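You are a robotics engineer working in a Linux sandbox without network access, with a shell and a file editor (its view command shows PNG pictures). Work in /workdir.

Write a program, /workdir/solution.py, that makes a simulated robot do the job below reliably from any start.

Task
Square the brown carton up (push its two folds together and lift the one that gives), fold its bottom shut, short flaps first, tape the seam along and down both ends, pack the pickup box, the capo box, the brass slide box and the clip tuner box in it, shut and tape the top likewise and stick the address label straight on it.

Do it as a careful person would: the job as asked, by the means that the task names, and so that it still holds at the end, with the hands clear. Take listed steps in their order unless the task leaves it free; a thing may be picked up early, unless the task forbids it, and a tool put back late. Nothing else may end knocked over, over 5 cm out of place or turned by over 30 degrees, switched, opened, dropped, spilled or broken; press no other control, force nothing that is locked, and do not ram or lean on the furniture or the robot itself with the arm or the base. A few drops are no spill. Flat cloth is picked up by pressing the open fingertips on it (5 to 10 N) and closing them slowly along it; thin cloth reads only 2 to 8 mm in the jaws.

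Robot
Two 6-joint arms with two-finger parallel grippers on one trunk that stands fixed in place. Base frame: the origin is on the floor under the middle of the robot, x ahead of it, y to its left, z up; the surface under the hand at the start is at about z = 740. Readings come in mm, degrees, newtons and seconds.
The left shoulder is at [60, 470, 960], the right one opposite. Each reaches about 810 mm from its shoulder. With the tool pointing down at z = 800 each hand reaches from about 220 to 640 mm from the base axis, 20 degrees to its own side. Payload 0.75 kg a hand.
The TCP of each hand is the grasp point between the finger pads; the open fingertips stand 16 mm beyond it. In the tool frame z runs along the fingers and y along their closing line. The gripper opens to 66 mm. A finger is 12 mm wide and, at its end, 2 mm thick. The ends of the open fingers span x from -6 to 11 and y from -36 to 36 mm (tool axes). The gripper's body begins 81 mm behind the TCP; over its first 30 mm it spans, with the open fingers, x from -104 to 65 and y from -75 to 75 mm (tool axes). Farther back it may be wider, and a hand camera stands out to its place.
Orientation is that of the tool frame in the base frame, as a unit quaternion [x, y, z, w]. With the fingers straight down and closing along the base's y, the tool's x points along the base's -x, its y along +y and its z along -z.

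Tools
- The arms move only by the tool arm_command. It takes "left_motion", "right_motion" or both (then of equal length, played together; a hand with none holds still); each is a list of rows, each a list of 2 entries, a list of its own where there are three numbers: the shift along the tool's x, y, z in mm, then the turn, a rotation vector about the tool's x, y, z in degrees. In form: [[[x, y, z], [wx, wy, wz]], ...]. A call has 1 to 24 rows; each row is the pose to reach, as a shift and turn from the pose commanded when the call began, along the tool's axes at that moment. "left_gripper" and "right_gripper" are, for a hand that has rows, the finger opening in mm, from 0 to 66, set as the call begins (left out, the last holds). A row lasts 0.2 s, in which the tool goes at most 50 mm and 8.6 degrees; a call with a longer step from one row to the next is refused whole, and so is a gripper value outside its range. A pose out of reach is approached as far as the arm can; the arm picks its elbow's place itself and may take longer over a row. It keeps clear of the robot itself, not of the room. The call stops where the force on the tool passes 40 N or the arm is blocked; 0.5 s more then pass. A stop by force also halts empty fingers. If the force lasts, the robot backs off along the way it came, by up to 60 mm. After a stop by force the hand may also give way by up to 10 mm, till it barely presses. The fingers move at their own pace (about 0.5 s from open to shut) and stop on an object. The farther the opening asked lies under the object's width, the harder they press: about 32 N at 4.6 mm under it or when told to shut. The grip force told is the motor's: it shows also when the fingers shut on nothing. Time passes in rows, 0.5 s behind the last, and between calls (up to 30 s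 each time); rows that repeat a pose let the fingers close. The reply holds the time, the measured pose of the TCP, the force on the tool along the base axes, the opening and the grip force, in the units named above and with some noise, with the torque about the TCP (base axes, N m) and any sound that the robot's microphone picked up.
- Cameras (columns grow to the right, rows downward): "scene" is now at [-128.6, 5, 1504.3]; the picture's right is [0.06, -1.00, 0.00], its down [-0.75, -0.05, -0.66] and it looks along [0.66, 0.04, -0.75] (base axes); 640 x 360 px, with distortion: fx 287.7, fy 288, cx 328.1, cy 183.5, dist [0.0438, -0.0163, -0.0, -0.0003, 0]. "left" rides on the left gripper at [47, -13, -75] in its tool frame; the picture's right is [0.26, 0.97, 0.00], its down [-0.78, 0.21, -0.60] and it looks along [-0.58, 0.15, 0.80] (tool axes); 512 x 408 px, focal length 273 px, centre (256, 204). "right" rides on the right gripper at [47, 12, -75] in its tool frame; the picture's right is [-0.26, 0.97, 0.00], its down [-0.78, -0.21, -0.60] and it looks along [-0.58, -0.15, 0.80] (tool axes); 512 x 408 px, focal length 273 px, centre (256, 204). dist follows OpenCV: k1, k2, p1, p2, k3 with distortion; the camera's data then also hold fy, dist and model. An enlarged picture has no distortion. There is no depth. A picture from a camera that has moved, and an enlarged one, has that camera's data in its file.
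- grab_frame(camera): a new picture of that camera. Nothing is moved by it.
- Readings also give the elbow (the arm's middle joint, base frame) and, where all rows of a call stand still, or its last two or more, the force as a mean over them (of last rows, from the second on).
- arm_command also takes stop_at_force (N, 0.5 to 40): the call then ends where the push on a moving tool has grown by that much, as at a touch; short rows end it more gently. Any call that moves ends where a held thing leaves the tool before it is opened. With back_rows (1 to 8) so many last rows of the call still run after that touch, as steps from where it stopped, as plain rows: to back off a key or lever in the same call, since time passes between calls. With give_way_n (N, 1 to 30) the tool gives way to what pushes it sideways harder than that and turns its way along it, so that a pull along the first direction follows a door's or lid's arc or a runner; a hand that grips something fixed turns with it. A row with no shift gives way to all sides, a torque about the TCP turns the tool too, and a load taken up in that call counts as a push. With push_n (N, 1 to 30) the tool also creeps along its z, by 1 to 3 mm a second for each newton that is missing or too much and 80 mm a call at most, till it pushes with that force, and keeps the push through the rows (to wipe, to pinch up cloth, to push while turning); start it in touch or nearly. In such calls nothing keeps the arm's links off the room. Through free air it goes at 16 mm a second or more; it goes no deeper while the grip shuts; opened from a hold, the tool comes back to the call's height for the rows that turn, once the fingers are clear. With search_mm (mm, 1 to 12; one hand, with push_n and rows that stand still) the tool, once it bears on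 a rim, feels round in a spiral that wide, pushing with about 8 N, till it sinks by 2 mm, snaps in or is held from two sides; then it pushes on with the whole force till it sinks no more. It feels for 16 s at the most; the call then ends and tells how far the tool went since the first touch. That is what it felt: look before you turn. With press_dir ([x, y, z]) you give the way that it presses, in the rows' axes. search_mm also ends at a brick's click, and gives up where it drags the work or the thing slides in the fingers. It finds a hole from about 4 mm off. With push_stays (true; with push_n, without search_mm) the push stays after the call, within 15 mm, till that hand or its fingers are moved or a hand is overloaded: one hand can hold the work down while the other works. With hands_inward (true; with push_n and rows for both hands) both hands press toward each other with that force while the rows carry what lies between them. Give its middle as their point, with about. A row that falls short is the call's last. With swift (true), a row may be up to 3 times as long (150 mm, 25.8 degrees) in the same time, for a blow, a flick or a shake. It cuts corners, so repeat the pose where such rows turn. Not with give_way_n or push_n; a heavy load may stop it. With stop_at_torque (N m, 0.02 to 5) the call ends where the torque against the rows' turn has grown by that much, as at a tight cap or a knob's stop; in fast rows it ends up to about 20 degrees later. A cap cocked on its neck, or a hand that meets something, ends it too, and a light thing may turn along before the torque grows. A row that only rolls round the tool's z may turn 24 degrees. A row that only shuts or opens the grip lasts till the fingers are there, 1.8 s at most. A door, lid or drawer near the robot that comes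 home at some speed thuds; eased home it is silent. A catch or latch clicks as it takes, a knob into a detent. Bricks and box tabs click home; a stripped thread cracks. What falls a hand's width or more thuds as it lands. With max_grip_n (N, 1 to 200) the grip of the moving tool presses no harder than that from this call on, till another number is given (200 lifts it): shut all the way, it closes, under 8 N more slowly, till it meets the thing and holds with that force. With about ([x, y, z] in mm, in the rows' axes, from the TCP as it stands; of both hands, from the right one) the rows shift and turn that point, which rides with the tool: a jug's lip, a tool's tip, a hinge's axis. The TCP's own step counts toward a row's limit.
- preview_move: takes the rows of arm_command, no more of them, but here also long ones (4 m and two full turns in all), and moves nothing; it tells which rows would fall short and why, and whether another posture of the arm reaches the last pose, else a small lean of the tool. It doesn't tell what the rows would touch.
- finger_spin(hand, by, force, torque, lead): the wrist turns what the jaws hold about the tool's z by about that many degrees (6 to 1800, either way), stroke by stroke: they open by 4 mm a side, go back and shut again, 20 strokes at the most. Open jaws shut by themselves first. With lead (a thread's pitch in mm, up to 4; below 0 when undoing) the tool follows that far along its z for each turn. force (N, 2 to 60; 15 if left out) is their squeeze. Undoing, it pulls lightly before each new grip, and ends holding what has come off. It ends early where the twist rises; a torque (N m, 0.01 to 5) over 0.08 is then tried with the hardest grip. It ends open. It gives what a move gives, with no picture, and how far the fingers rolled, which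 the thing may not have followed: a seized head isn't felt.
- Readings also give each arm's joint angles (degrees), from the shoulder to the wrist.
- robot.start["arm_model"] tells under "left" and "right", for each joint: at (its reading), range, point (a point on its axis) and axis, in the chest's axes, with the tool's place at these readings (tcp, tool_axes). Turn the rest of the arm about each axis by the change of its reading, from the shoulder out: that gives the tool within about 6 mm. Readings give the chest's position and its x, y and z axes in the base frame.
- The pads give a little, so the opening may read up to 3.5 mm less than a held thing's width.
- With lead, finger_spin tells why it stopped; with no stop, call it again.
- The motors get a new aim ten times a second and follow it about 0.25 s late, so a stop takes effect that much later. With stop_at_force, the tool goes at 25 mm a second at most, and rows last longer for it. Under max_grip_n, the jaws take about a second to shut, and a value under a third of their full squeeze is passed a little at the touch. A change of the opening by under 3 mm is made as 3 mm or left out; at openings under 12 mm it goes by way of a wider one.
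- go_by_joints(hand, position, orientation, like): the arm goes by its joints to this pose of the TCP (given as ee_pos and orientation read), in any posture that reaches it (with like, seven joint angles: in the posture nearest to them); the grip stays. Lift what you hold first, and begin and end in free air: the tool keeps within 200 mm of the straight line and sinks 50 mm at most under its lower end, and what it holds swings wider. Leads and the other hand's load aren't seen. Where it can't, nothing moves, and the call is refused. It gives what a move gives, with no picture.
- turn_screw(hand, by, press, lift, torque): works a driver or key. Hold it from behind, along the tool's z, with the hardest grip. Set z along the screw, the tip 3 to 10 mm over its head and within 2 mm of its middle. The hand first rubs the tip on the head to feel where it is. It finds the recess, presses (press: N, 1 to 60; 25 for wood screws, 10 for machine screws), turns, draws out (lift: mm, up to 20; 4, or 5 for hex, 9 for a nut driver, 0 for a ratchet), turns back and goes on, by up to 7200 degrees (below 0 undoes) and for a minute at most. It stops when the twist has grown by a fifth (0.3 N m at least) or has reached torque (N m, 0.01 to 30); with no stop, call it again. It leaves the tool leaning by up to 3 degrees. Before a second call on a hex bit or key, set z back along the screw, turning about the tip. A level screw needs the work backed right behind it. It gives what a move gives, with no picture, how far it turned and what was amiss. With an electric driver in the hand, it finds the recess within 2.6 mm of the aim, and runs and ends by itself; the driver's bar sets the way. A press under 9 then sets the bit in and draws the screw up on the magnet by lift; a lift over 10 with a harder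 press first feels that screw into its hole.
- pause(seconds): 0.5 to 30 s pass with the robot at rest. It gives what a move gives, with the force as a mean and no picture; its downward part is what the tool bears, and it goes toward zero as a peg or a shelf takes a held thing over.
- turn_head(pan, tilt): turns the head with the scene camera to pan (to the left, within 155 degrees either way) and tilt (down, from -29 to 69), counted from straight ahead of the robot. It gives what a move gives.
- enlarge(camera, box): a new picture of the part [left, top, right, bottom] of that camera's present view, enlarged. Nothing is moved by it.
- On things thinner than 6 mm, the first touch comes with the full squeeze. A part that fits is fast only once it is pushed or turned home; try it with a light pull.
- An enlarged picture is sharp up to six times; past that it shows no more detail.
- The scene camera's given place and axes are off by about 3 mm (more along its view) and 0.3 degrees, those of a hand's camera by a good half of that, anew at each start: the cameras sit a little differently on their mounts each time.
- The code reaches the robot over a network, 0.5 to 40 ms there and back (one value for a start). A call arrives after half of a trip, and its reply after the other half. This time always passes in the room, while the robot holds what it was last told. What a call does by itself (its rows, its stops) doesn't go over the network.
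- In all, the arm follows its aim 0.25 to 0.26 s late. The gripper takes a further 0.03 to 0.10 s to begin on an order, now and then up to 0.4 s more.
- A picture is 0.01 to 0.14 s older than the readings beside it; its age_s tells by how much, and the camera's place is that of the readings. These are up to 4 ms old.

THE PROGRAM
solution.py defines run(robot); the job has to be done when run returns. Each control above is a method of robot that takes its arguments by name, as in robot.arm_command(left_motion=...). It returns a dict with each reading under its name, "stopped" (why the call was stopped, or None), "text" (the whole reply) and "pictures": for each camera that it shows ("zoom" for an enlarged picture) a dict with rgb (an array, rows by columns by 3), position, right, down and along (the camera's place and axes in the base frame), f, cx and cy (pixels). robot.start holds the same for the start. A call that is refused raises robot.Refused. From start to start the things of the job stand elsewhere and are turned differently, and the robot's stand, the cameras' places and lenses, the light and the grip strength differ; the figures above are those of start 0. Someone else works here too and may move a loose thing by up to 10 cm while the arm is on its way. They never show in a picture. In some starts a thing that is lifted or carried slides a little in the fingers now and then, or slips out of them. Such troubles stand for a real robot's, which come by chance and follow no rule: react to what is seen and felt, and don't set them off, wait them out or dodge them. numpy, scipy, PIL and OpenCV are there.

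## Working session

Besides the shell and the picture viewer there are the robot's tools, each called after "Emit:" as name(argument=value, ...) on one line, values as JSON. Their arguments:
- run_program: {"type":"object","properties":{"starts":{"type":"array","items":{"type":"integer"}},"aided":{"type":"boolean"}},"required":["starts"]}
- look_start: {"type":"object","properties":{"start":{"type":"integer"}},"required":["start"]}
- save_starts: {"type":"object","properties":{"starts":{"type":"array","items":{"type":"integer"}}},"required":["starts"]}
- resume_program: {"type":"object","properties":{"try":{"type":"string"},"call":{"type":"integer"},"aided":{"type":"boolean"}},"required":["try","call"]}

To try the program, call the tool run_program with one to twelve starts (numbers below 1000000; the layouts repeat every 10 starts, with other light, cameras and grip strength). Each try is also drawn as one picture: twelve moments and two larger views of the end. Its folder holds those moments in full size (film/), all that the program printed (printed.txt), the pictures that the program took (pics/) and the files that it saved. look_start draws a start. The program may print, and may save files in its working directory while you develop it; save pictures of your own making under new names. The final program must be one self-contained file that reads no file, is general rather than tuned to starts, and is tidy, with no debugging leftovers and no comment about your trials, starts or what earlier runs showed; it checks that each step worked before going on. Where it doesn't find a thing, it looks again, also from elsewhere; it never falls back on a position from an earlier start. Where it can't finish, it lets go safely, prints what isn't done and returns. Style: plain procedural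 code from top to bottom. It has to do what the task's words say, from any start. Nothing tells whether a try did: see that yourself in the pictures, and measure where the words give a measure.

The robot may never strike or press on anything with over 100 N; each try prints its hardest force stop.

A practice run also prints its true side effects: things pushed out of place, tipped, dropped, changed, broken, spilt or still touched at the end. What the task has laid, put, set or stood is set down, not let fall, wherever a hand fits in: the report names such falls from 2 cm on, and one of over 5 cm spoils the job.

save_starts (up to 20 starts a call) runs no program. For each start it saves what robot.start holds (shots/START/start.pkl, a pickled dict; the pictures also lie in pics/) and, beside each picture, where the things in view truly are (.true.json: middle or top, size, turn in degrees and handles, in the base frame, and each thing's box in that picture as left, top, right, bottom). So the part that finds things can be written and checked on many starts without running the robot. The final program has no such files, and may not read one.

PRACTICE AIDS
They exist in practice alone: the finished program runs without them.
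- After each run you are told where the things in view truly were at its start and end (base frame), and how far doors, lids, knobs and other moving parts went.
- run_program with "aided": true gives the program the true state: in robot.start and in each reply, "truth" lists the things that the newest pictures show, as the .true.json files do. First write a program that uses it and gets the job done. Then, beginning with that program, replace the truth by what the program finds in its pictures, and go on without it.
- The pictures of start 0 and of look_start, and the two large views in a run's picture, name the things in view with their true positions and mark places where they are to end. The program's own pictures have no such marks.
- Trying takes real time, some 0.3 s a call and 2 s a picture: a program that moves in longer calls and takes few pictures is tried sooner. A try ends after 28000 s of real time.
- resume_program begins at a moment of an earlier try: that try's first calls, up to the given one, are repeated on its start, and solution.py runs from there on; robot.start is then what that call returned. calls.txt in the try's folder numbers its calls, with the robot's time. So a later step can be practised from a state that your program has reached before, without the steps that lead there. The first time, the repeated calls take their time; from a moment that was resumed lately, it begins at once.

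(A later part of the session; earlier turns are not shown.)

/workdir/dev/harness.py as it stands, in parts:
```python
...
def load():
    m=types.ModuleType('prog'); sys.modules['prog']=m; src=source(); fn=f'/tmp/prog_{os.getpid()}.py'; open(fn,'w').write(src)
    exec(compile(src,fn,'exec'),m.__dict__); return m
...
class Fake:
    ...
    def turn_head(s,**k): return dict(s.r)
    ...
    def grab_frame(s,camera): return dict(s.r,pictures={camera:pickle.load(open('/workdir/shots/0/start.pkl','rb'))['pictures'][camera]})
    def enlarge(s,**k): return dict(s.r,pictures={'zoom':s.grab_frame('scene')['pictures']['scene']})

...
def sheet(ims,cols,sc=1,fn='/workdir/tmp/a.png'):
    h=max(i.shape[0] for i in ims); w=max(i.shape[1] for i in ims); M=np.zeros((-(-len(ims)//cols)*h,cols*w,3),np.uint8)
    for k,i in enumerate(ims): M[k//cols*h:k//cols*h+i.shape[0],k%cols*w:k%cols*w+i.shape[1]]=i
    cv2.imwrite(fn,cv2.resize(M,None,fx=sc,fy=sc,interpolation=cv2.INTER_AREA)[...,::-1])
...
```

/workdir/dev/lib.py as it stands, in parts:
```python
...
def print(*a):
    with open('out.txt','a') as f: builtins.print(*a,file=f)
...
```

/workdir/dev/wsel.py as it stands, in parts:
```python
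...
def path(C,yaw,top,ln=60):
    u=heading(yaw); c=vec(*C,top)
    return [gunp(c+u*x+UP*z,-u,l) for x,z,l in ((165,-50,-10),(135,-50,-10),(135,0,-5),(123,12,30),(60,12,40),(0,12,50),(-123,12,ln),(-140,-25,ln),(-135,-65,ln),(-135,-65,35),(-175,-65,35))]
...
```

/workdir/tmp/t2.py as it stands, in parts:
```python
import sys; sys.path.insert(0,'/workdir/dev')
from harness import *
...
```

Emit:
run_program(starts=[400,401,402,403,404,405,406,407,408,409])

```text
start 400: the program ran to its end; ended at 1238 s after 565 calls; force stops 0; side effects: none; picture: runs/131_start400/film.png
truly, at the start (base frame, mm): brown carton middle [452.0, 88.0, 742.0], turned -81.0 degrees; pickup box middle [623.0, 274.0, 758.0], turned -42.0 degrees; brown carton inside top [408.0, 81.0, 828.0], turned -81.0 degrees; capo box middle [549.0, -303.0, 753.0], turned 35.0 degrees; brass slide box middle [366.0, 305.0, 757.0], turned -17.0 degrees; clip tuner box middle [388.0, -270.0, 755.0], turned 7.0 degrees; address label middle [460.0, 448.0, 815.0], turned -105.0 degrees; brown carton back bottom flap middle [385.0, -94.0, 752.0], turned to 0.0 degrees (shut 90.0, open 0.0); brown carton back wall middle [477.0, -80.0, 752.0], turned to 178.0 degrees (shut 90.0, open 0.0); brown carton front bottom flap middle [359.0, 74.0, 742.0], turned to 0.0 degrees (shut 90.0, open 0.0); brown carton left bottom flap middle [358.0, 109.0, 749.0], turned to 0.0 degrees (shut 90.0, open 0.0); brown carton back top flap middle [570.0, -66.0, 752.0], turned to 0.0 degrees (shut 90.0, open 0.0); brown carton left wall middle [447.0, 122.0, 749.0], turned to 2.0 degrees (shut 90.0, open 0.0); label feeder middle [485.0, 441.0, 777.0], turned -105.0 degrees; brown carton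 front top flap middle [545.0, 102.0, 742.0], turned to 0.0 degrees (shut 90.0, open 0.0); brown carton left top flap middle [536.0, 136.0, 749.0], turned to 0.0 degrees (shut 90.0, open 0.0)
truly, at the end (base frame, mm): brown carton middle [448.0, 13.0, 792.0], turned -37.0 degrees; brass slide box middle [436.0, -85.0, 790.0], turned -37.0 degrees; address label middle [425.0, -25.0, 845.0], turned -127.0 degrees; label feeder middle [485.0, 441.0, 777.0], turned -105.0 degrees; red tape gun middle [526.0, -442.0, 769.0], turned 10.0 degrees
truly, parts that move: brown carton back bottom flap turns from 90 (shut) to 0 (open) degrees: 0 at the start, -1.5 to 90.3 on the way, 90 at the end; brown carton back wall turns from 90 (shut) to 0 (open) degrees: 178 at the start, 45 to 178 on the way, 90.4 at the end; brown carton front bottom flap turns from 90 (shut) to 0 (open) degrees: 0 at the start, 0 to 90.3 on the way, 90 at the end; brown carton left bottom flap turns from 90 (shut) to 0 (open) degrees: 0 at the start, 0 to 121.3 on the way, 89.7 at the end; brown carton back top flap turns from 90 (shut) to 0 (open) degrees: 0 at the start, -1.3 to 90.3 on the way, 89.9 at the end; brown carton left wall turns from 90 (shut) to 0 (open) degrees: 2 at the start, 2 to 135 on the way, 89.6 at the end; brown carton front top flap turns from 90 (shut) to 0 (open) degrees: 0 at the start, -3.2 to 90.3 on the way, 90.3 at the end; brown carton left top flap turns from 90 (shut) to 0 (open) degrees: 0 at the start, 0 to 106.6 on the way, 90 at the end
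Done: the carton is packed, taped and labelled.

start 401: the program ran to its end; ended at 1399 s after 655 calls; force stops 1, the hardest at 40 N; side effects: none; picture: runs/131_start401/film.png
truly, at the start (base frame, mm): pickup box middle [364.0, 333.0, 758.0], turned -177.0 degrees; brown carton inside top [355.0, 149.0, 828.0], turned -119.0 degrees; capo box middle [449.0, -220.0, 753.0], turned 6.0 degrees; brass slide box middle [233.0, 295.0, 757.0], turned -11.0 degrees; clip tuner box middle [233.0, -230.0, 755.0], turned -13.0 degrees; address label middle [399.0, 472.0, 815.0], turned -66.0 degrees; brown carton back wall middle [313.0, -21.0, 752.0], turned to 178.0 degrees (shut 90.0, open 0.0); brown carton back bottom flap middle [231.0, 23.0, 752.0], turned to 0.0 degrees (shut 90.0, open 0.0); brown carton back top flap middle [395.0, -66.0, 752.0], turned to 0.0 degrees (shut 90.0, open 0.0); brown carton front bottom flap middle [312.0, 173.0, 742.0], turned to 0.0 degrees (shut 90.0, open 0.0); brown carton left wall middle [411.0, 159.0, 749.0], turned to 2.0 degrees (shut 90.0, open 0.0); brown carton left bottom flap middle [332.0, 202.0, 749.0], turned to 0.0 degrees (shut 90.0, open 0.0); brown carton front top flap middle [477.0, 83.0, 742.0], turned to 0.0 degrees (shut 90.0, open 0.0); brown carton left top flap middle [490.0, 116.0, 749.0], turned to 0.0 degrees (shut 90.0, open 0.0); label feeder middle [423.0, 483.0, 777.0], turned -66.0 degrees; carton leaflet middle [708.0, 25.0, 873.0], turned -88.0 degrees
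truly, at the end (base frame, mm): brown carton middle [443.0, 9.0, 792.0], turned -36.0 degrees; brass slide box middle [432.0, -93.0, 764.0], turned 145.0 degrees; address label middle [423.0, -37.0, 845.0], turned -128.0 degrees; label feeder middle [423.0, 483.0, 777.0], turned -66.0 degrees; red tape gun middle [432.0, -400.0, 769.0], turned -12.0 degrees
truly, parts that move: brown carton back wall turns from 90 (shut) to 0 (open) degrees: 178 at the start, 45 to 178 on the way, 90.5 at the end; brown carton back bottom flap turns from 90 (shut) to 0 (open) degrees: 0 at the start, -1.5 to 90.3 on the way, 90 at the end; brown carton back top flap turns from 90 (shut) to 0 (open) degrees: 0 at the start, -1.7 to 90.3 on the way, 90 at the end; brown carton front bottom flap turns from 90 (shut) to 0 (open) degrees: 0 at the start, 0 to 90.3 on the way, 90 at the end; brown carton left wall turns from 90 (shut) to 0 (open) degrees: 2 at the start, 2 to 135 on the way, 89.5 at the end; brown carton left bottom flap turns from 90 (shut) to 0 (open) degrees: 0 at the start, 0 to 119.3 on the way, 89.7 at the end; brown carton front top flap turns from 90 (shut) to 0 (open) degrees: 0 at the start, -2.6 to 90.3 on the way, 90.2 at the end; brown carton left top flap turns from 90 (shut) to 0 (open) degrees: 0 at the start, 0 to 106.4 on the way, 89.9 at the end
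Done: the carton is packed, taped and labelled.

start 402: the program ran to its end; ended at 1316 s after 611 calls; force stops 0; side effects: none; picture: runs/131_start402/film.png
truly, at the start (base frame, mm): brown carton middle [420.0, 71.0, 742.0], turned -101.0 degrees; pickup box middle [352.0, 341.0, 758.0], turned -58.0 degrees; brown carton inside top [377.0, 80.0, 828.0], turned -101.0 degrees; capo box middle [453.0, -356.0, 753.0], turned -169.0 degrees; brass slide box middle [680.0, 151.0, 757.0], turned -177.0 degrees; clip tuner box middle [350.0, -270.0, 755.0], turned -77.0 degrees; address label middle [565.0, 333.0, 815.0], turned -66.0 degrees; brown carton back wall middle [389.0, -96.0, 752.0], turned to 178.0 degrees (shut 90.0, open 0.0); brown carton back bottom flap middle [297.0, -78.0, 752.0], turned to 0.0 degrees (shut 90.0, open 0.0); brown carton back top flap middle [481.0, -113.0, 752.0], turned to 0.0 degrees (shut 90.0, open 0.0); label feeder middle [589.0, 344.0, 777.0], turned -66.0 degrees; brown carton front bottom flap middle [328.0, 89.0, 742.0], turned to 0.0 degrees (shut 90.0, open 0.0); brown carton left bottom flap middle [339.0, 122.0, 749.0], turned to 0.0 degrees (shut 90.0, open 0.0); brown carton left wall middle [427.0, 106.0, 749.0], turned to 2.0 degrees (shut 90.0, open 0.0); brown carton front top flap middle [513.0, 54.0, 742.0], turned to 0.0 degrees (shut 90.0, open 0.0); brown carton left top flap middle [515.0, 89.0, 749.0], turned to 0.0 degrees (shut 90.0, open 0.0)
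truly, at the end (base frame, mm): brown carton middle [457.0, 10.0, 792.0], turned -36.0 degrees; brass slide box middle [445.0, -90.0, 790.0], turned 143.0 degrees; address label middle [432.0, -29.0, 845.0], turned -126.0 degrees; red tape gun middle [542.0, -491.0, 769.0], turned -2.0 degrees
truly, parts that move: brown carton back wall turns from 90 (shut) to 0 (open) degrees: 178 at the start, 45 to 178 on the way, 90.5 at the end; brown carton back bottom flap turns from 90 (shut) to 0 (open) degrees: 0 at the start, -1.5 to 90.3 on the way, 90 at the end; brown carton back top flap turns from 90 (shut) to 0 (open) degrees: 0 at the start, -2.2 to 90.3 on the way, 89.9 at the end; brown carton front bottom flap turns from 90 (shut) to 0 (open) degrees: 0 at the start, 0 to 90.3 on the way, 90 at the end; brown carton left bottom flap turns from 90 (shut) to 0 (open) degrees: 0 at the start, 0 to 121.8 on the way, 89.7 at the end; brown carton left wall turns from 90 (shut) to 0 (open) degrees: 2 at the start, 2 to 135 on the way, 89.5 at the end; brown carton front top flap turns from 90 (shut) to 0 (open) degrees: 0 at the start, -2.6 to 90.3 on the way, 90.3 at the end; brown carton left top flap turns from 90 (shut) to 0 (open) degrees: 0 at the start, 0 to 106.5 on the way, 90 at the end
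Done: the carton is packed, taped and labelled.

start 403: the program ran to its end; ended at 1358 s after 645 calls; force stops 0; side effects: none; picture: runs/131_start403/film.png
truly, at the start (base frame, mm): brown carton middle [440.0, 135.0, 742.0], turned -90.0 degrees; pickup box middle [465.0, 320.0, 758.0], turned -2.0 degrees; brown carton inside top [395.0, 135.0, 828.0], turned -90.0 degrees; capo box middle [465.0, -218.0, 753.0], turned 2.0 degrees; brass slide box middle [353.0, 358.0, 757.0], turned -42.0 degrees; clip tuner box middle [340.0, -225.0, 755.0], turned 4.0 degrees; address label middle [475.0, 440.0, 815.0], turned -90.0 degrees; label feeder middle [501.0, 440.0, 777.0], turned -90.0 degrees; brown carton left wall middle [440.0, 170.0, 749.0], turned to 2.0 degrees (shut 90.0, open 0.0); brown carton left bottom flap middle [350.0, 170.0, 749.0], turned to 0.0 degrees (shut 90.0, open 0.0); brown carton left top flap middle [530.0, 170.0, 749.0], turned to 0.0 degrees (shut 90.0, open 0.0); brown carton front bottom flap middle [346.0, 135.0, 742.0], turned to 0.0 degrees (shut 90.0, open 0.0); brown carton front top flap middle [534.0, 135.0, 742.0], turned to 0.0 degrees (shut 90.0, open 0.0); brown carton back bottom flap middle [346.0, -35.0, 752.0], turned to 0.0 degrees (shut 90.0, open 0.0); brown carton back wall middle [440.0, -35.0, 752.0], turned to 178.0 degrees (shut 90.0, open 0.0); brown carton back top flap middle [534.0, -35.0, 752.0], turned to 0.0 degrees (shut 90.0, open 0.0)
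truly, at the end (base frame, mm): brown carton middle [453.0, 15.0, 792.0], turned -37.0 degrees; brass slide box middle [368.0, -29.0, 800.0], turned -37.0 degrees; address label middle [431.0, -20.0, 845.0], turned -127.0 degrees; label feeder middle [501.0, 440.0, 777.0], turned -90.0 degrees; red tape gun middle [470.0, -352.0, 769.0], turned 9.0 degrees
truly, parts that move: brown carton left wall turns from 90 (shut) to 0 (open) degrees: 2 at the start, 2 to 135 on the way, 89.6 at the end; brown carton left bottom flap turns from 90 (shut) to 0 (open) degrees: 0 at the start, 0 to 117.5 on the way, 89.7 at the end; brown carton left top flap turns from 90 (shut) to 0 (open) degrees: 0 at the start, 0 to 103.8 on the way, 89.9 at the end; brown carton front bottom flap turns from 90 (shut) to 0 (open) degrees: 0 at the start, 0 to 90.3 on the way, 90 at the end; brown carton front top flap turns from 90 (shut) to 0 (open) degrees: 0 at the start, -1.9 to 90.3 on the way, 90.2 at the end; brown carton back bottom flap turns from 90 (shut) to 0 (open) degrees: 0 at the start, -1.5 to 90.3 on the way, 90 at the end; brown carton back wall turns from 90 (shut) to 0 (open) degrees: 178 at the start, 45 to 178 on the way, 90.4 at the end; brown carton back top flap turns from 90 (shut) to 0 (open) degrees: 0 at the start, -1.6 to 90.3 on the way, 89.9 at the end
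Done: the carton is packed, taped and labelled.

start 404: the program ran to its end; ended at 1317 s after 614 calls; force stops 0; side effects: none; picture: runs/131_start404/film.png
truly, at the start (base frame, mm): brown carton middle [371.0, 101.0, 742.0], turned -91.0 degrees; pickup box middle [402.0, 328.0, 758.0], turned -13.0 degrees; brown carton inside top [326.0, 102.0, 828.0], turned -91.0 degrees; capo box middle [461.0, -228.0, 753.0], turned 4.0 degrees; brass slide box middle [346.0, 428.0, 757.0], turned 152.0 degrees; clip tuner box middle [343.0, -226.0, 755.0], turned 158.0 degrees; address label middle [558.0, 421.0, 815.0], turned -121.0 degrees; brown carton back bottom flap middle [274.0, -67.0, 752.0], turned to 0.0 degrees (shut 90.0, open 0.0); brown carton back wall middle [368.0, -68.0, 752.0], turned to 178.0 degrees (shut 90.0, open 0.0); brown carton front bottom flap middle [277.0, 103.0, 742.0], turned to 0.0 degrees (shut 90.0, open 0.0); brown carton left bottom flap middle [281.0, 138.0, 749.0], turned to 0.0 degrees (shut 90.0, open 0.0); brown carton left wall middle [371.0, 137.0, 749.0], turned to 2.0 degrees (shut 90.0, open 0.0); brown carton back top flap middle [461.0, -70.0, 752.0], turned to 0.0 degrees (shut 90.0, open 0.0); brown carton front top flap middle [465.0, 100.0, 742.0], turned to 0.0 degrees (shut 90.0, open 0.0); brown carton left top flap middle [461.0, 135.0, 749.0], turned to 0.0 degrees (shut 90.0, open 0.0); label feeder middle [581.0, 408.0, 777.0], turned -121.0 degrees
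truly, at the end (base frame, mm): brown carton middle [448.0, 7.0, 792.0], turned -37.0 degrees; brass slide box middle [434.0, -97.0, 790.0], turned 145.0 degrees; address label middle [421.0, -31.0, 845.0], turned -128.0 degrees; red tape gun middle [513.0, -392.0, 769.0], turned 21.0 degrees
truly, parts that move: brown carton back bottom flap turns from 90 (shut) to 0 (open) degrees: 0 at the start, -1.7 to 90.3 on the way, 90 at the end; brown carton back wall turns from 90 (shut) to 0 (open) degrees: 178 at the start, 45 to 178 on the way, 90.5 at the end; brown carton front bottom flap turns from 90 (shut) to 0 (open) degrees: 0 at the start, 0 to 90.3 on the way, 90 at the end; brown carton left bottom flap turns from 90 (shut) to 0 (open) degrees: 0 at the start, 0 to 119.5 on the way, 89.7 at the end; brown carton left wall turns from 90 (shut) to 0 (open) degrees: 2 at the start, 2 to 135 on the way, 89.5 at the end; brown carton back top flap turns from 90 (shut) to 0 (open) degrees: 0 at the start, -1.6 to 90.3 on the way, 89.9 at the end; brown carton front top flap turns from 90 (shut) to 0 (open) degrees: 0 at the start, -1.6 to 90.3 on the way, 90.3 at the end; brown carton left top flap turns from 90 (shut) to 0 (open) degrees: 0 at the start, 0 to 106.6 on the way, 90 at the end
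Done: the carton is packed, taped and labelled.

start 405: the program ran to its end; ended at 1377 s after 650 calls; force stops 0; side effects: none; picture: runs/131_start405/film.png
truly, at the start (base frame, mm): brown carton middle [490.0, 135.0, 742.0], turned -90.0 degrees; pickup box middle [515.0, 320.0, 758.0], turned -2.0 degrees; brown carton inside top [445.0, 135.0, 828.0], turned -90.0 degrees; capo box middle [515.0, -218.0, 753.0], turned 2.0 degrees; brass slide box middle [379.0, 356.0, 757.0], turned -10.0 degrees; clip tuner box middle [390.0, -225.0, 755.0], turned 4.0 degrees; address label middle [525.0, 440.0, 815.0], turned -90.0 degrees; brown carton back bottom flap middle [396.0, -35.0, 752.0], turned to 0.0 degrees (shut 90.0, open 0.0); brown carton back wall middle [490.0, -35.0, 752.0], turned to 178.0 degrees (shut 90.0, open 0.0); brown carton left bottom flap middle [400.0, 170.0, 749.0], turned to 0.0 degrees (shut 90.0, open 0.0); brown carton front bottom flap middle [396.0, 135.0, 742.0], turned to 0.0 degrees (shut 90.0, open 0.0); brown carton left wall middle [490.0, 170.0, 749.0], turned to 2.0 degrees (shut 90.0, open 0.0); label feeder middle [551.0, 440.0, 777.0], turned -90.0 degrees; brown carton back top flap middle [584.0, -35.0, 752.0], turned to 0.0 degrees (shut 90.0, open 0.0); brown carton left top flap middle [580.0, 170.0, 749.0], turned to 0.0 degrees (shut 90.0, open 0.0); brown carton front top flap middle [584.0, 135.0, 742.0], turned to 0.0 degrees (shut 90.0, open 0.0)
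truly, at the end (base frame, mm): brown carton middle [447.0, 16.0, 792.0], turned -36.0 degrees; brass slide box middle [436.0, -84.0, 790.0], turned 144.0 degrees; address label middle [423.0, -24.0, 846.0], turned -126.0 degrees; label feeder middle [551.0, 440.0, 777.0], turned -90.0 degrees
truly, parts that move: brown carton back bottom flap turns from 90 (shut) to 0 (open) degrees: 0 at the start, -2 to 90.3 on the way, 90 at the end; brown carton back wall turns from 90 (shut) to 0 (open) degrees: 178 at the start, 45 to 178 on the way, 90.4 at the end; brown carton left bottom flap turns from 90 (shut) to 0 (open) degrees: 0 at the start, 0 to 121.1 on the way, 89.7 at the end; brown carton front bottom flap turns from 90 (shut) to 0 (open) degrees: 0 at the start, 0 to 90.3 on the way, 90 at the end; brown carton left wall turns from 90 (shut) to 0 (open) degrees: 2 at the start, 2 to 135 on the way, 89.6 at the end; brown carton back top flap turns from 90 (shut) to 0 (open) degrees: 0 at the start, -2.5 to 90.3 on the way, 89.9 at the end; brown carton left top flap turns from 90 (shut) to 0 (open) degrees: 0 at the start, 0 to 106.3 on the way, 90 at the end; brown carton front top flap turns from 90 (shut) to 0 (open) degrees: 0 at the start, -3 to 90.3 on the way, 90.2 at the end
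Done: the carton is packed, taped and labelled.

start 406: the program ran to its end; ended at 1304 s after 612 calls; force stops 0; side effects: none; picture: runs/131_start406/film.png
truly, at the start (base frame, mm): brown carton middle [476.0, 102.0, 742.0], turned -96.0 degrees; pickup box middle [508.0, 316.0, 758.0], turned 30.0 degrees; brown carton inside top [432.0, 107.0, 828.0], turned -96.0 degrees; capo box middle [403.0, -223.0, 753.0], turned -11.0 degrees; brass slide box middle [394.0, 286.0, 757.0], turned -25.0 degrees; clip tuner box middle [306.0, -239.0, 755.0], turned -98.0 degrees; address label middle [440.0, 471.0, 815.0], turned -74.0 degrees; brown carton back bottom flap middle [366.0, -57.0, 752.0], turned to 0.0 degrees (shut 90.0, open 0.0); label feeder middle [465.0, 478.0, 777.0], turned -74.0 degrees; brown carton back wall middle [459.0, -67.0, 752.0], turned to 178.0 degrees (shut 90.0, open 0.0); brown carton front bottom flap middle [383.0, 112.0, 742.0], turned to 0.0 degrees (shut 90.0, open 0.0); brown carton left bottom flap middle [390.0, 147.0, 749.0], turned to 0.0 degrees (shut 90.0, open 0.0); brown carton left wall middle [480.0, 137.0, 749.0], turned to 2.0 degrees (shut 90.0, open 0.0); brown carton back top flap middle [552.0, -76.0, 752.0], turned to 0.0 degrees (shut 90.0, open 0.0); brown carton left top flap middle [569.0, 128.0, 749.0], turned to 0.0 degrees (shut 90.0, open 0.0); brown carton front top flap middle [570.0, 93.0, 742.0], turned to 0.0 degrees (shut 90.0, open 0.0)
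truly, at the end (base frame, mm): brown carton middle [449.0, 9.0, 792.0], turned -38.0 degrees; brass slide box middle [434.0, -90.0, 790.0], turned -38.0 degrees; clip tuner box middle [355.0, -30.0, 798.0], turned -39.0 degrees; address label middle [422.0, -28.0, 845.0], turned -129.0 degrees; label feeder middle [465.0, 478.0, 777.0], turned -74.0 degrees
truly, parts that move: brown carton back bottom flap turns from 90 (shut) to 0 (open) degrees: 0 at the start, -2 to 90.3 on the way, 90 at the end; brown carton back wall turns from 90 (shut) to 0 (open) degrees: 178 at the start, 45 to 178 on the way, 90.5 at the end; brown carton front bottom flap turns from 90 (shut) to 0 (open) degrees: 0 at the start, 0 to 90.3 on the way, 90 at the end; brown carton left bottom flap turns from 90 (shut) to 0 (open) degrees: 0 at the start, 0 to 119.3 on the way, 89.7 at the end; brown carton left wall turns from 90 (shut) to 0 (open) degrees: 2 at the start, 2 to 135 on the way, 89.5 at the end; brown carton back top flap turns from 90 (shut) to 0 (open) degrees: 0 at the start, -2.8 to 90.3 on the way, 89.9 at the end; brown carton left top flap turns from 90 (shut) to 0 (open) degrees: 0 at the start, 0 to 106.1 on the way, 90 at the end; brown carton front top flap turns from 90 (shut) to 0 (open) degrees: 0 at the start, -1.5 to 90.3 on the way, 90.2 at the end
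Done: the carton is packed, taped and labelled.

start 407: the program ran to its end; ended at 1362 s after 666 calls; force stops 0; side effects: none; picture: runs/131_start407/film.png
truly, at the start (base frame, mm): brown carton middle [390.0, 135.0, 742.0], turned -90.0 degrees; pickup box middle [314.0, 406.0, 758.0], turned -5.0 degrees; brown carton inside top [345.0, 135.0, 828.0], turned -90.0 degrees; capo box middle [415.0, -218.0, 753.0], turned 2.0 degrees; brass slide box middle [384.0, 296.0, 757.0], turned 150.0 degrees; clip tuner box middle [290.0, -225.0, 755.0], turned 4.0 degrees; address label middle [425.0, 440.0, 815.0], turned -90.0 degrees; brown carton back wall middle [390.0, -35.0, 752.0], turned to 178.0 degrees (shut 90.0, open 0.0); brown carton back bottom flap middle [296.0, -35.0, 752.0], turned to 0.0 degrees (shut 90.0, open 0.0); brown carton back top flap middle [484.0, -35.0, 752.0], turned to 0.0 degrees (shut 90.0, open 0.0); brown carton front bottom flap middle [296.0, 135.0, 742.0], turned to 0.0 degrees (shut 90.0, open 0.0); label feeder middle [451.0, 440.0, 777.0], turned -90.0 degrees; brown carton left wall middle [390.0, 170.0, 749.0], turned to 2.0 degrees (shut 90.0, open 0.0); brown carton left bottom flap middle [300.0, 170.0, 749.0], turned to 0.0 degrees (shut 90.0, open 0.0); brown carton front top flap middle [484.0, 135.0, 742.0], turned to 0.0 degrees (shut 90.0, open 0.0); brown carton left top flap middle [480.0, 170.0, 749.0], turned to 0.0 degrees (shut 90.0, open 0.0)
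truly, at the end (base frame, mm): brown carton middle [451.0, 10.0, 792.0], turned -37.0 degrees; brass slide box middle [438.0, -87.0, 790.0], turned -37.0 degrees; address label middle [426.0, -26.0, 845.0], turned -127.0 degrees; label feeder middle [451.0, 440.0, 777.0], turned -90.0 degrees; red tape gun middle [432.0, -346.0, 769.0], turned 8.0 degrees
truly, parts that move: brown carton back wall turns from 90 (shut) to 0 (open) degrees: 178 at the start, 45 to 178 on the way, 90.5 at the end; brown carton back bottom flap turns from 90 (shut) to 0 (open) degrees: 0 at the start, -2.2 to 90.3 on the way, 90 at the end; brown carton back top flap turns from 90 (shut) to 0 (open) degrees: 0 at the start, -4.2 to 90.3 on the way, 90 at the end; brown carton front bottom flap turns from 90 (shut) to 0 (open) degrees: 0 at the start, 0 to 90.3 on the way, 90 at the end; brown carton left wall turns from 90 (shut) to 0 (open) degrees: 2 at the start, 2 to 135 on the way, 89.5 at the end; brown carton left bottom flap turns from 90 (shut) to 0 (open) degrees: 0 at the start, 0 to 119.5 on the way, 89.7 at the end; brown carton front top flap turns from 90 (shut) to 0 (open) degrees: 0 at the start, -2 to 90.3 on the way, 90.2 at the end; brown carton left top flap turns from 90 (shut) to 0 (open) degrees: 0 at the start, 0 to 106.6 on the way, 90 at the end
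Done: the carton is packed, taped and labelled.

start 408: the program ran to its end; ended at 1419 s after 695 calls; force stops 0; side effects: none; picture: runs/131_start408/film.png
truly, at the start (base frame, mm): pickup box middle [365.0, 320.0, 758.0], turned -2.0 degrees; brown carton inside top [295.0, 135.0, 828.0], turned -90.0 degrees; capo box middle [365.0, -218.0, 753.0], turned 2.0 degrees; brass slide box middle [241.0, 356.0, 757.0], turned -155.0 degrees; clip tuner box middle [240.0, -225.0, 755.0], turned 4.0 degrees; address label middle [375.0, 440.0, 815.0], turned -90.0 degrees; brown carton back bottom flap middle [246.0, -35.0, 752.0], turned to 0.0 degrees (shut 90.0, open 0.0); brown carton back wall middle [340.0, -35.0, 752.0], turned to 178.0 degrees (shut 90.0, open 0.0); label feeder middle [401.0, 440.0, 777.0], turned -90.0 degrees; brown carton front bottom flap middle [246.0, 135.0, 742.0], turned to 0.0 degrees (shut 90.0, open 0.0); brown carton back top flap middle [434.0, -35.0, 752.0], turned to 0.0 degrees (shut 90.0, open 0.0); brown carton left bottom flap middle [250.0, 170.0, 749.0], turned to 0.0 degrees (shut 90.0, open 0.0); brown carton left wall middle [340.0, 170.0, 749.0], turned to 2.0 degrees (shut 90.0, open 0.0); brown carton front top flap middle [434.0, 135.0, 742.0], turned to 0.0 degrees (shut 90.0, open 0.0); brown carton left top flap middle [430.0, 170.0, 749.0], turned to 0.0 degrees (shut 90.0, open 0.0); red tape gun middle [364.0, -356.0, 769.0], turned 10.0 degrees
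truly, at the end (base frame, mm): brown carton middle [454.0, 15.0, 792.0], turned -35.0 degrees; brass slide box middle [364.0, -30.0, 800.0], turned 144.0 degrees; address label middle [431.0, -26.0, 845.0], turned -126.0 degrees; label feeder middle [401.0, 440.0, 777.0], turned -90.0 degrees; red tape gun middle [358.0, -348.0, 769.0], turned 8.0 degrees
truly, parts that move: brown carton back bottom flap turns from 90 (shut) to 0 (open) degrees: 0 at the start, -2.2 to 90.3 on the way, 90 at the end; brown carton back wall turns from 90 (shut) to 0 (open) degrees: 178 at the start, 45 to 178 on the way, 90.6 at the end; brown carton front bottom flap turns from 90 (shut) to 0 (open) degrees: 0 at the start, 0 to 90.3 on the way, 90 at the end; brown carton back top flap turns from 90 (shut) to 0 (open) degrees: 0 at the start, -3 to 90.3 on the way, 89.9 at the end; brown carton left bottom flap turns from 90 (shut) to 0 (open) degrees: 0 at the start, 0 to 121.9 on the way, 89.7 at the end; brown carton left wall turns from 90 (shut) to 0 (open) degrees: 2 at the start, 2 to 135 on the way, 89.4 at the end; brown carton front top flap turns from 90 (shut) to 0 (open) degrees: 0 at the start, -1.4 to 90.3 on the way, 90.2 at the end; brown carton left top flap turns from 90 (shut) to 0 (open) degrees: 0 at the start, 0 to 103.8 on the way, 90 at the end
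Done: the carton is packed, taped and labelled.

start 409: the program ran to its end; ended at 1337 s after 640 calls; force stops 0; side effects: none; picture: runs/131_start409/film.png
truly, at the start (base frame, mm): brown carton middle [427.0, 97.0, 742.0], turned -90.0 degrees; pickup box middle [424.0, 334.0, 758.0], turned 10.0 degrees; brown carton inside top [382.0, 98.0, 828.0], turned -90.0 degrees; capo box middle [505.0, -227.0, 753.0], turned 5.0 degrees; brass slide box middle [317.0, 352.0, 757.0], turned 159.0 degrees; clip tuner box middle [310.0, -243.0, 755.0], turned -8.0 degrees; address label middle [582.0, 398.0, 815.0], turned -91.0 degrees; brown carton left bottom flap middle [337.0, 133.0, 749.0], turned to 0.0 degrees (shut 90.0, open 0.0); brown carton back bottom flap middle [331.0, -72.0, 752.0], turned to 0.0 degrees (shut 90.0, open 0.0); brown carton left wall middle [427.0, 132.0, 749.0], turned to 2.0 degrees (shut 90.0, open 0.0); brown carton front bottom flap middle [333.0, 98.0, 742.0], turned to 0.0 degrees (shut 90.0, open 0.0); brown carton back wall middle [425.0, -73.0, 752.0], turned to 178.0 degrees (shut 90.0, open 0.0); label feeder middle [608.0, 398.0, 777.0], turned -91.0 degrees; brown carton left top flap middle [517.0, 132.0, 749.0], turned to 0.0 degrees (shut 90.0, open 0.0); brown carton front top flap middle [520.0, 96.0, 742.0], turned to 0.0 degrees (shut 90.0, open 0.0); brown carton back top flap middle [519.0, -74.0, 752.0], turned to 0.0 degrees (shut 90.0, open 0.0)
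truly, at the end (base frame, mm): brown carton middle [460.0, 11.0, 792.0], turned -37.0 degrees; brass slide box middle [446.0, -86.0, 790.0], turned -37.0 degrees; address label middle [433.0, -26.0, 845.0], turned -127.0 degrees; red tape gun middle [527.0, -384.0, 769.0], turned 24.0 degrees
truly, parts that move: brown carton left bottom flap turns from 90 (shut) to 0 (open) degrees: 0 at the start, 0 to 118.8 on the way, 89.7 at the end; brown carton back bottom flap turns from 90 (shut) to 0 (open) degrees: 0 at the start, -1.9 to 90.3 on the way, 90 at the end; brown carton left wall turns from 90 (shut) to 0 (open) degrees: 2 at the start, 2 to 135 on the way, 89.6 at the end; brown carton front bottom flap turns from 90 (shut) to 0 (open) degrees: 0 at the start, 0 to 90.3 on the way, 90 at the end; brown carton back wall turns from 90 (shut) to 0 (open) degrees: 178 at the start, 45 to 178 on the way, 90.4 at the end; brown carton left top flap turns from 90 (shut) to 0 (open) degrees: 0 at the start, 0 to 103.9 on the way, 89.9 at the end; brown carton front top flap turns from 90 (shut) to 0 (open) degrees: 0 at the start, -1.8 to 90.3 on the way, 90.2 at the end; brown carton back top flap turns from 90 (shut) to 0 (open) degrees: 0 at the start, -1.9 to 90.3 on the way, 89.9 at the end
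Done: the carton is packed, taped and labelled.
```

```bash
cd /workdir; ls runs/131_start401 runs/131_start401/film; cat runs/131_start401/printed.txt; grep -v "arm_command$\|enlarge$\|pause$\|grab_frame$" runs/131_start401/calls.txt | head; ls runs/131_start401/pics | wc -l; ls runs/131_start401/pics | grep png | tr '\n' ' ' | cut -c1-1800
```

```text
runs/131_start401:
calls.txt
film
film.png
pics
printed.txt
solution.py

runs/131_start401/film:
00_0s.png
01_51s.png
02_93s.png
03_154s.png
04_215s.png
05_339s.png
06_472s.png
07_694s.png
08_813s.png
09_1004s.png
10_1177s.png
11_1399s.png
Done: the carton is packed, taped and labelled.
1 0.7 s go_by_joints
2 1.5 s go_by_joints
5 9.5 s turn_head
64 107.4 s go_by_joints
73 123.0 s go_by_joints
82 139.0 s go_by_joints
91 154.8 s go_by_joints
555 1168.9 s go_by_joints
601 1282.3 s go_by_joints
264
000_left.png 000_right.png 000_scene.png 007_scene.png 008_zoom.png 009_zoom.png 010_zoom.png 014_left.png 017_left.png 022_left.png 026_left.png 030_left.png 034_left.png 037_left.png 043_right.png 046_right.png 051_right.png 055_right.png 059_right.png 063_right.png 066_right.png 070_zoom.png 074_left.png 081_zoom.png 085_left.png 092_zoom.png 096_right.png 103_zoom.png 107_right.png 114_zoom.png 117_zoom.png 118_zoom.png 122_zoom.png 123_zoom.png 127_left.png 130_left.png 149_zoom.png 150_zoom.png 151_zoom.png 156_right.png 159_right.png 175_zoom.png 176_zoom.png 177_zoom.png 183_right.png 186_right.png 204_zoom.png 205_zoom.png 208_zoom.png 215_zoom.png 219_zoom.png 226_zoom.png 231_zoom.png 236_zoom.png 239_zoom.png 255_zoom.png 264_zoom.png 265_zoom.png 268_zoom.png 278_zoom.png 281_zoom.png 290_zoom.png 299_zoom.png 314_zoom.png 325_zoom.png 332_zoom.png 333_zoom.png 337_zoom.png 347_zoom.png 349_zoom.png 355_zoom.png 379_zoom.png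 381_zoom.png 382_zoom.png 386_right.png 391_zoom.png 392_zoom.png 398_zoom.png 411_zoom.png 414_zoom.png 415_zoom.png 416_zoom.png 420_left.png 423_left.png 444_zoom.png 445_zoom.png 446_zoom.png 450_right.png 453_right.png 454_zoom.png 457_zoom.png 458_zoom.png 459_zoom.png 463_right.png 466_right.png 485_zoom.png 486_zoom.png 487_zoom.png 492_left.png 495_left.png 515_zoom.png 516_zoom.png 517_zoom.png 521_right.png 524_right.png 543_zoom.png 554_zoom.png 563_zoom.png 571_zoom.png 585_zoom.png 596_zoom.png 603_zoom.png 604_zoom.png 607_zoom.png 616_zoom.png 619_zoom.png 629_zoom.png 631_zoom.png 636_zoom.png 659_zoom.png 662_zoom.png 663_zoom.png 667_right.png 670_zoom.png 673_zoom.png 674_zoom.png 678_zoom.png 685_zoom.png 686_zoom.png 690_zoom.png 700_zoom.png 701_zoom.png 
```

View /workdir/runs/131_start401/film.png

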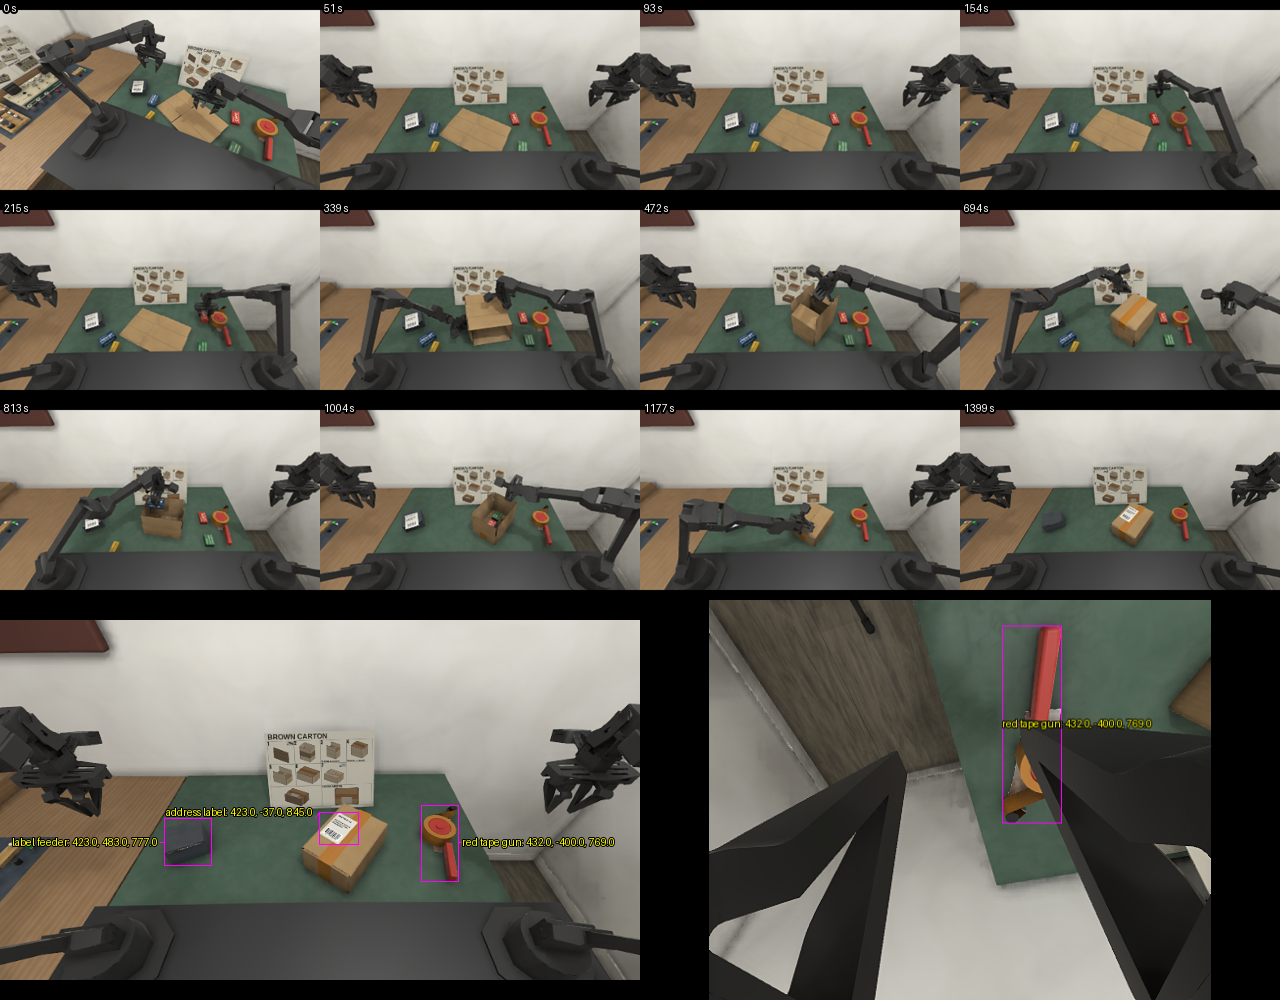

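```bash
cd /workdir && awk '($1>=300 && $1<=312) || ($1>=545 && $1<=612)' runs/131_start401/calls.txt | sed 's/arm_command/a/; s/ s / /' | tr '\n' ';'; cat > tmp/v.py <<'E'
import sys; sys.path.insert(0,'/workdir/dev')
from harness import *
from PIL import Image
ims=[]
for n in (117,333,337,379,604,607,616,619,659):
    im=np.array(Image.open(f'runs/131_start401/pics/{n}_zoom.png').convert('RGB')); cv2.putText(im,str(n),(5,25),0,1,(255,255,0),2); ims.append(im)
sheet(ims,3,0.66)
E
python tmp/v.py; grep -h "tape gun" shots/1/pics/*.true.json | head -2; python -c "
import json,glob
for f in glob.glob('/workdir/shots/5?1/pics/*.true.json')[:30]:
    d=json.load(open(f)); d=d if isinstance(d,list) else d.get('things',d)
    for t in d:
        if 'gun' in str(t.get('name')): print(t); raise SystemExit
"
```

```text
300 613.9 a;301 618.1 a;302 618.1 enlarge;303 619.3 a;304 619.4 enlarge;305 622.3 a;306 623.7 a;307 629.0 a;308 631.4 a;309 631.4 enlarge;310 633.6 a;311 635.9 a;312 640.6 a;545 1151.9 a;546 1151.9 enlarge;547 1152.2 enlarge;548 1157.7 a;549 1161.5 a;550 1161.5 enlarge;551 1164.3 a;552 1165.7 a;553 1167.0 a;554 1168.1 a;555 1168.9 go_by_joints;556 1174.2 a;557 1177.2 a;558 1177.2 enlarge;559 1182.7 a;560 1185.4 a;561 1185.4 enlarge;562 1188.2 a;563 1189.8 a;564 1191.3 a;565 1195.3 a;566 1197.3 a;567 1199.3 a;568 1201.2 a;569 1203.3 a;570 1205.8 a;571 1205.9 enlarge;572 1206.8 a;573 1206.9 enlarge;574 1209.8 a;575 1211.2 a;576 1216.5 a;577 1218.8 a;578 1218.9 enlarge;579 1221.0 a;580 1223.4 a;581 1227.9 a;582 1232.3 a;583 1236.4 a;584 1241.8 a;585 1244.1 a;586 1245.8 a;587 1247.2 a;588 1249.7 a;589 1252.5 a;590 1256.4 a;591 1258.1 a;592 1263.5 a;593 1266.4 a;594 1268.9 a;595 1270.4 a;596 1272.0 a;597 1273.4 a;598 1278.8 a;599 1281.5 a;600 1281.5 enlarge;601 1282.3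 go_by_joints;602 1287.1 a;603 1287.2 enlarge;604 1288.2 enlarge;605 1293.5 a;606 1295.3 a;607 1296.3 pause;608 1296.4 grab_frame;609 1301.7 a;610 1303.5 a;611 1303.5 enlarge;612 1304.4 a;
```

View /workdir/tmp/a.png

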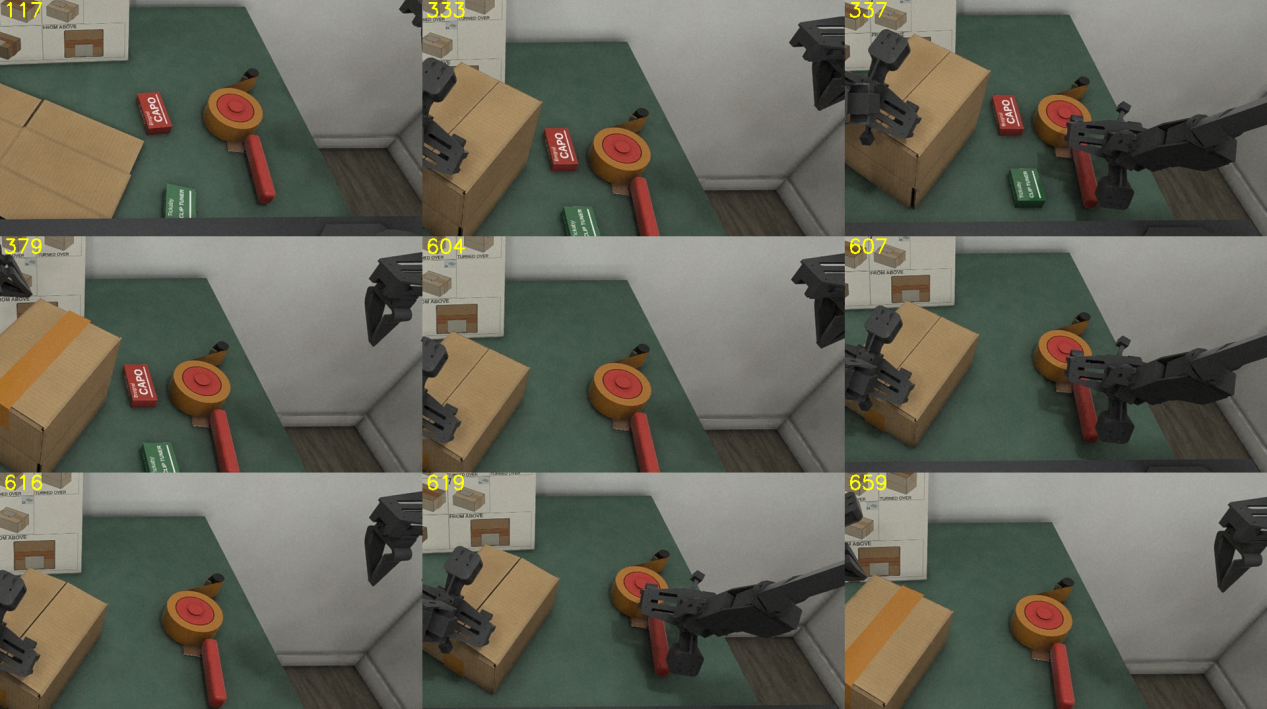

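```bash
cd /workdir && cat > solution.py <<'E'
def run(robot):
    s=robot.start
    print(s['text'][:900])
    r=robot.enlarge(camera='scene',box=[380,150,580,262])
    print([t for t in r.get('truth',[]) if 'gun' in t['name']])
    robot.grab_frame(camera='right')
    robot.turn_head(pan=150,tilt=-25)
E
```

```text
(no output)
```

Emit:
resume_program(try="131_start401", call=551, aided=true)

```text
start 401: the program ran to its end; ended at 1167 s after 3 calls; force stops 1, the hardest at 40 N; side effects: parcel back top is still touched; parcel front top is still touched; picture: runs/132_start401/film.png
truly, at the start (base frame, mm): pickup box middle [364.0, 333.0, 758.0], turned -177.0 degrees; brown carton inside top [355.0, 149.0, 828.0], turned -119.0 degrees; capo box middle [449.0, -220.0, 753.0], turned 6.0 degrees; brass slide box middle [233.0, 295.0, 757.0], turned -11.0 degrees; clip tuner box middle [233.0, -230.0, 755.0], turned -13.0 degrees; address label middle [399.0, 472.0, 815.0], turned -66.0 degrees; brown carton back wall middle [313.0, -21.0, 752.0], turned to 178.0 degrees (shut 90.0, open 0.0); brown carton back bottom flap middle [231.0, 23.0, 752.0], turned to 0.0 degrees (shut 90.0, open 0.0); brown carton back top flap middle [395.0, -66.0, 752.0], turned to 0.0 degrees (shut 90.0, open 0.0); brown carton front bottom flap middle [312.0, 173.0, 742.0], turned to 0.0 degrees (shut 90.0, open 0.0); brown carton left wall middle [411.0, 159.0, 749.0], turned to 2.0 degrees (shut 90.0, open 0.0); brown carton left bottom flap middle [332.0, 202.0, 749.0], turned to 0.0 degrees (shut 90.0, open 0.0); brown carton front top flap middle [477.0, 83.0, 742.0], turned to 0.0 degrees (shut 90.0, open 0.0); brown carton left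 top flap middle [490.0, 116.0, 749.0], turned to 0.0 degrees (shut 90.0, open 0.0); label feeder middle [423.0, 483.0, 777.0], turned -66.0 degrees; carton leaflet middle [708.0, 25.0, 873.0], turned -88.0 degrees
truly, at the end (base frame, mm): pickup box middle [352.0, -37.0, 765.0], turned 143.0 degrees; address label middle [399.0, 472.0, 815.0], turned -66.0 degrees; brown carton left top flap middle [329.0, -16.0, 839.0], turned to 89.5 degrees (shut 90.0, open 0.0); red tape gun middle [424.0, -395.0, 769.0], turned -11.0 degrees; brown carton front top flap middle [418.0, -26.0, 846.0], turned to 86.3 degrees (shut 90.0, open 0.0); brown carton back top flap middle [367.0, -98.0, 846.0], turned to 86.5 degrees (shut 90.0, open 0.0); brown carton left wall middle [294.0, 9.0, 792.0], turned to 89.5 degrees (shut 90.0, open 0.0); brown carton left bottom flap middle [329.0, -16.0, 745.0], turned to 89.7 degrees (shut 90.0, open 0.0); brown carton back wall middle [342.0, -133.0, 792.0], turned to 90.5 degrees (shut 90.0, open 0.0); brown carton front bottom flap middle [417.0, -26.0, 742.0], turned to 90.0 degrees (shut 90.0, open 0.0); carton leaflet middle [708.0, 25.0, 873.0], turned -88.0 degrees
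truly, parts that move: brown carton back wall turns from 90 (shut) to 0 (open) degrees: 178 at the start, 45 to 178 on the way, 90.5 at the end; brown carton back bottom flap turns from 90 (shut) to 0 (open) degrees: 0 at the start, -1.5 to 90.3 on the way, 90 at the end; brown carton back top flap turns from 90 (shut) to 0 (open) degrees: 0 at the start, -1.7 to 90.3 on the way, 86.5 at the end; brown carton front bottom flap turns from 90 (shut) to 0 (open) degrees: 0 at the start, 0 to 90.3 on the way, 90 at the end; brown carton left wall turns from 90 (shut) to 0 (open) degrees: 2 at the start, 2 to 135 on the way, 89.5 at the end; brown carton left bottom flap turns from 90 (shut) to 0 (open) degrees: 0 at the start, 0 to 119.3 on the way, 89.7 at the end; brown carton front top flap turns from 90 (shut) to 0 (open) degrees: 0 at the start, -2.6 to 90.3 on the way, 86.3 at the end; brown carton left top flap turns from 90 (shut) to 0 (open) degrees: 0 at the start, 0 to 106.4 on the way, 89.5 at the end
time_s: 1164.3
left_ee_pos: [351.6, -9.1, 865.2]
left_orientation: [0.217, 0.9, -0.129, 0.355]
left_force: [-0.8, -0.6, 3.8]
left_ft_torque: [0.09, -0.06, 0.06]
left_finger_gap: 56.0
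left_gripper_force: 0.1
left_joint angles: [66.4, 29.7, 0.0, 97.8, -61.2, 25.6, 89.8]
left_elbow: [140.0, 285.9, 1190.9]
right_ee_pos: [393.1, -407.4, 800.9]
right_orientation: [0.932, -0.06, 0.358, 0.02]
right_force: [2.5, 1.4, -2.1]
right_ft_torque: [0.14, -0.02, 0.04]
right_finger_gap: 65.9
right_gripper_force: 0.0
right_joint angles: [21.4, 13.9, 0.0, 149.6, -138.2, 28.4, -15.9]
right_elbow: [181.0, -423.0, 1237.0]
right joints allow a turn about the tool's z of: [190.0, -160.0]
chest position: [0.0, 0.1, 959.9]
chest axes: [[1.0, 0.0, 0.0001], [0.0, 1.0, 0.0], [-0.0001, 0.0, 1.0]]
head pan, tilt: [-0.1, 45.1]
stops so far: 1, the hardest at 40 N
stopped in row 11 (right hand): the force on the tool pass
[{'name': 'red tape gun', 'centre': [424.0, -395.0, 769.0], 'size': [307.0, 125.0, 58.0], 'yaw': -11.0, 'tilt': 0, 'foot_top_z': [740.0, 798.0], 'handles': [[329.0, -393.0, 769.0]]}]
```

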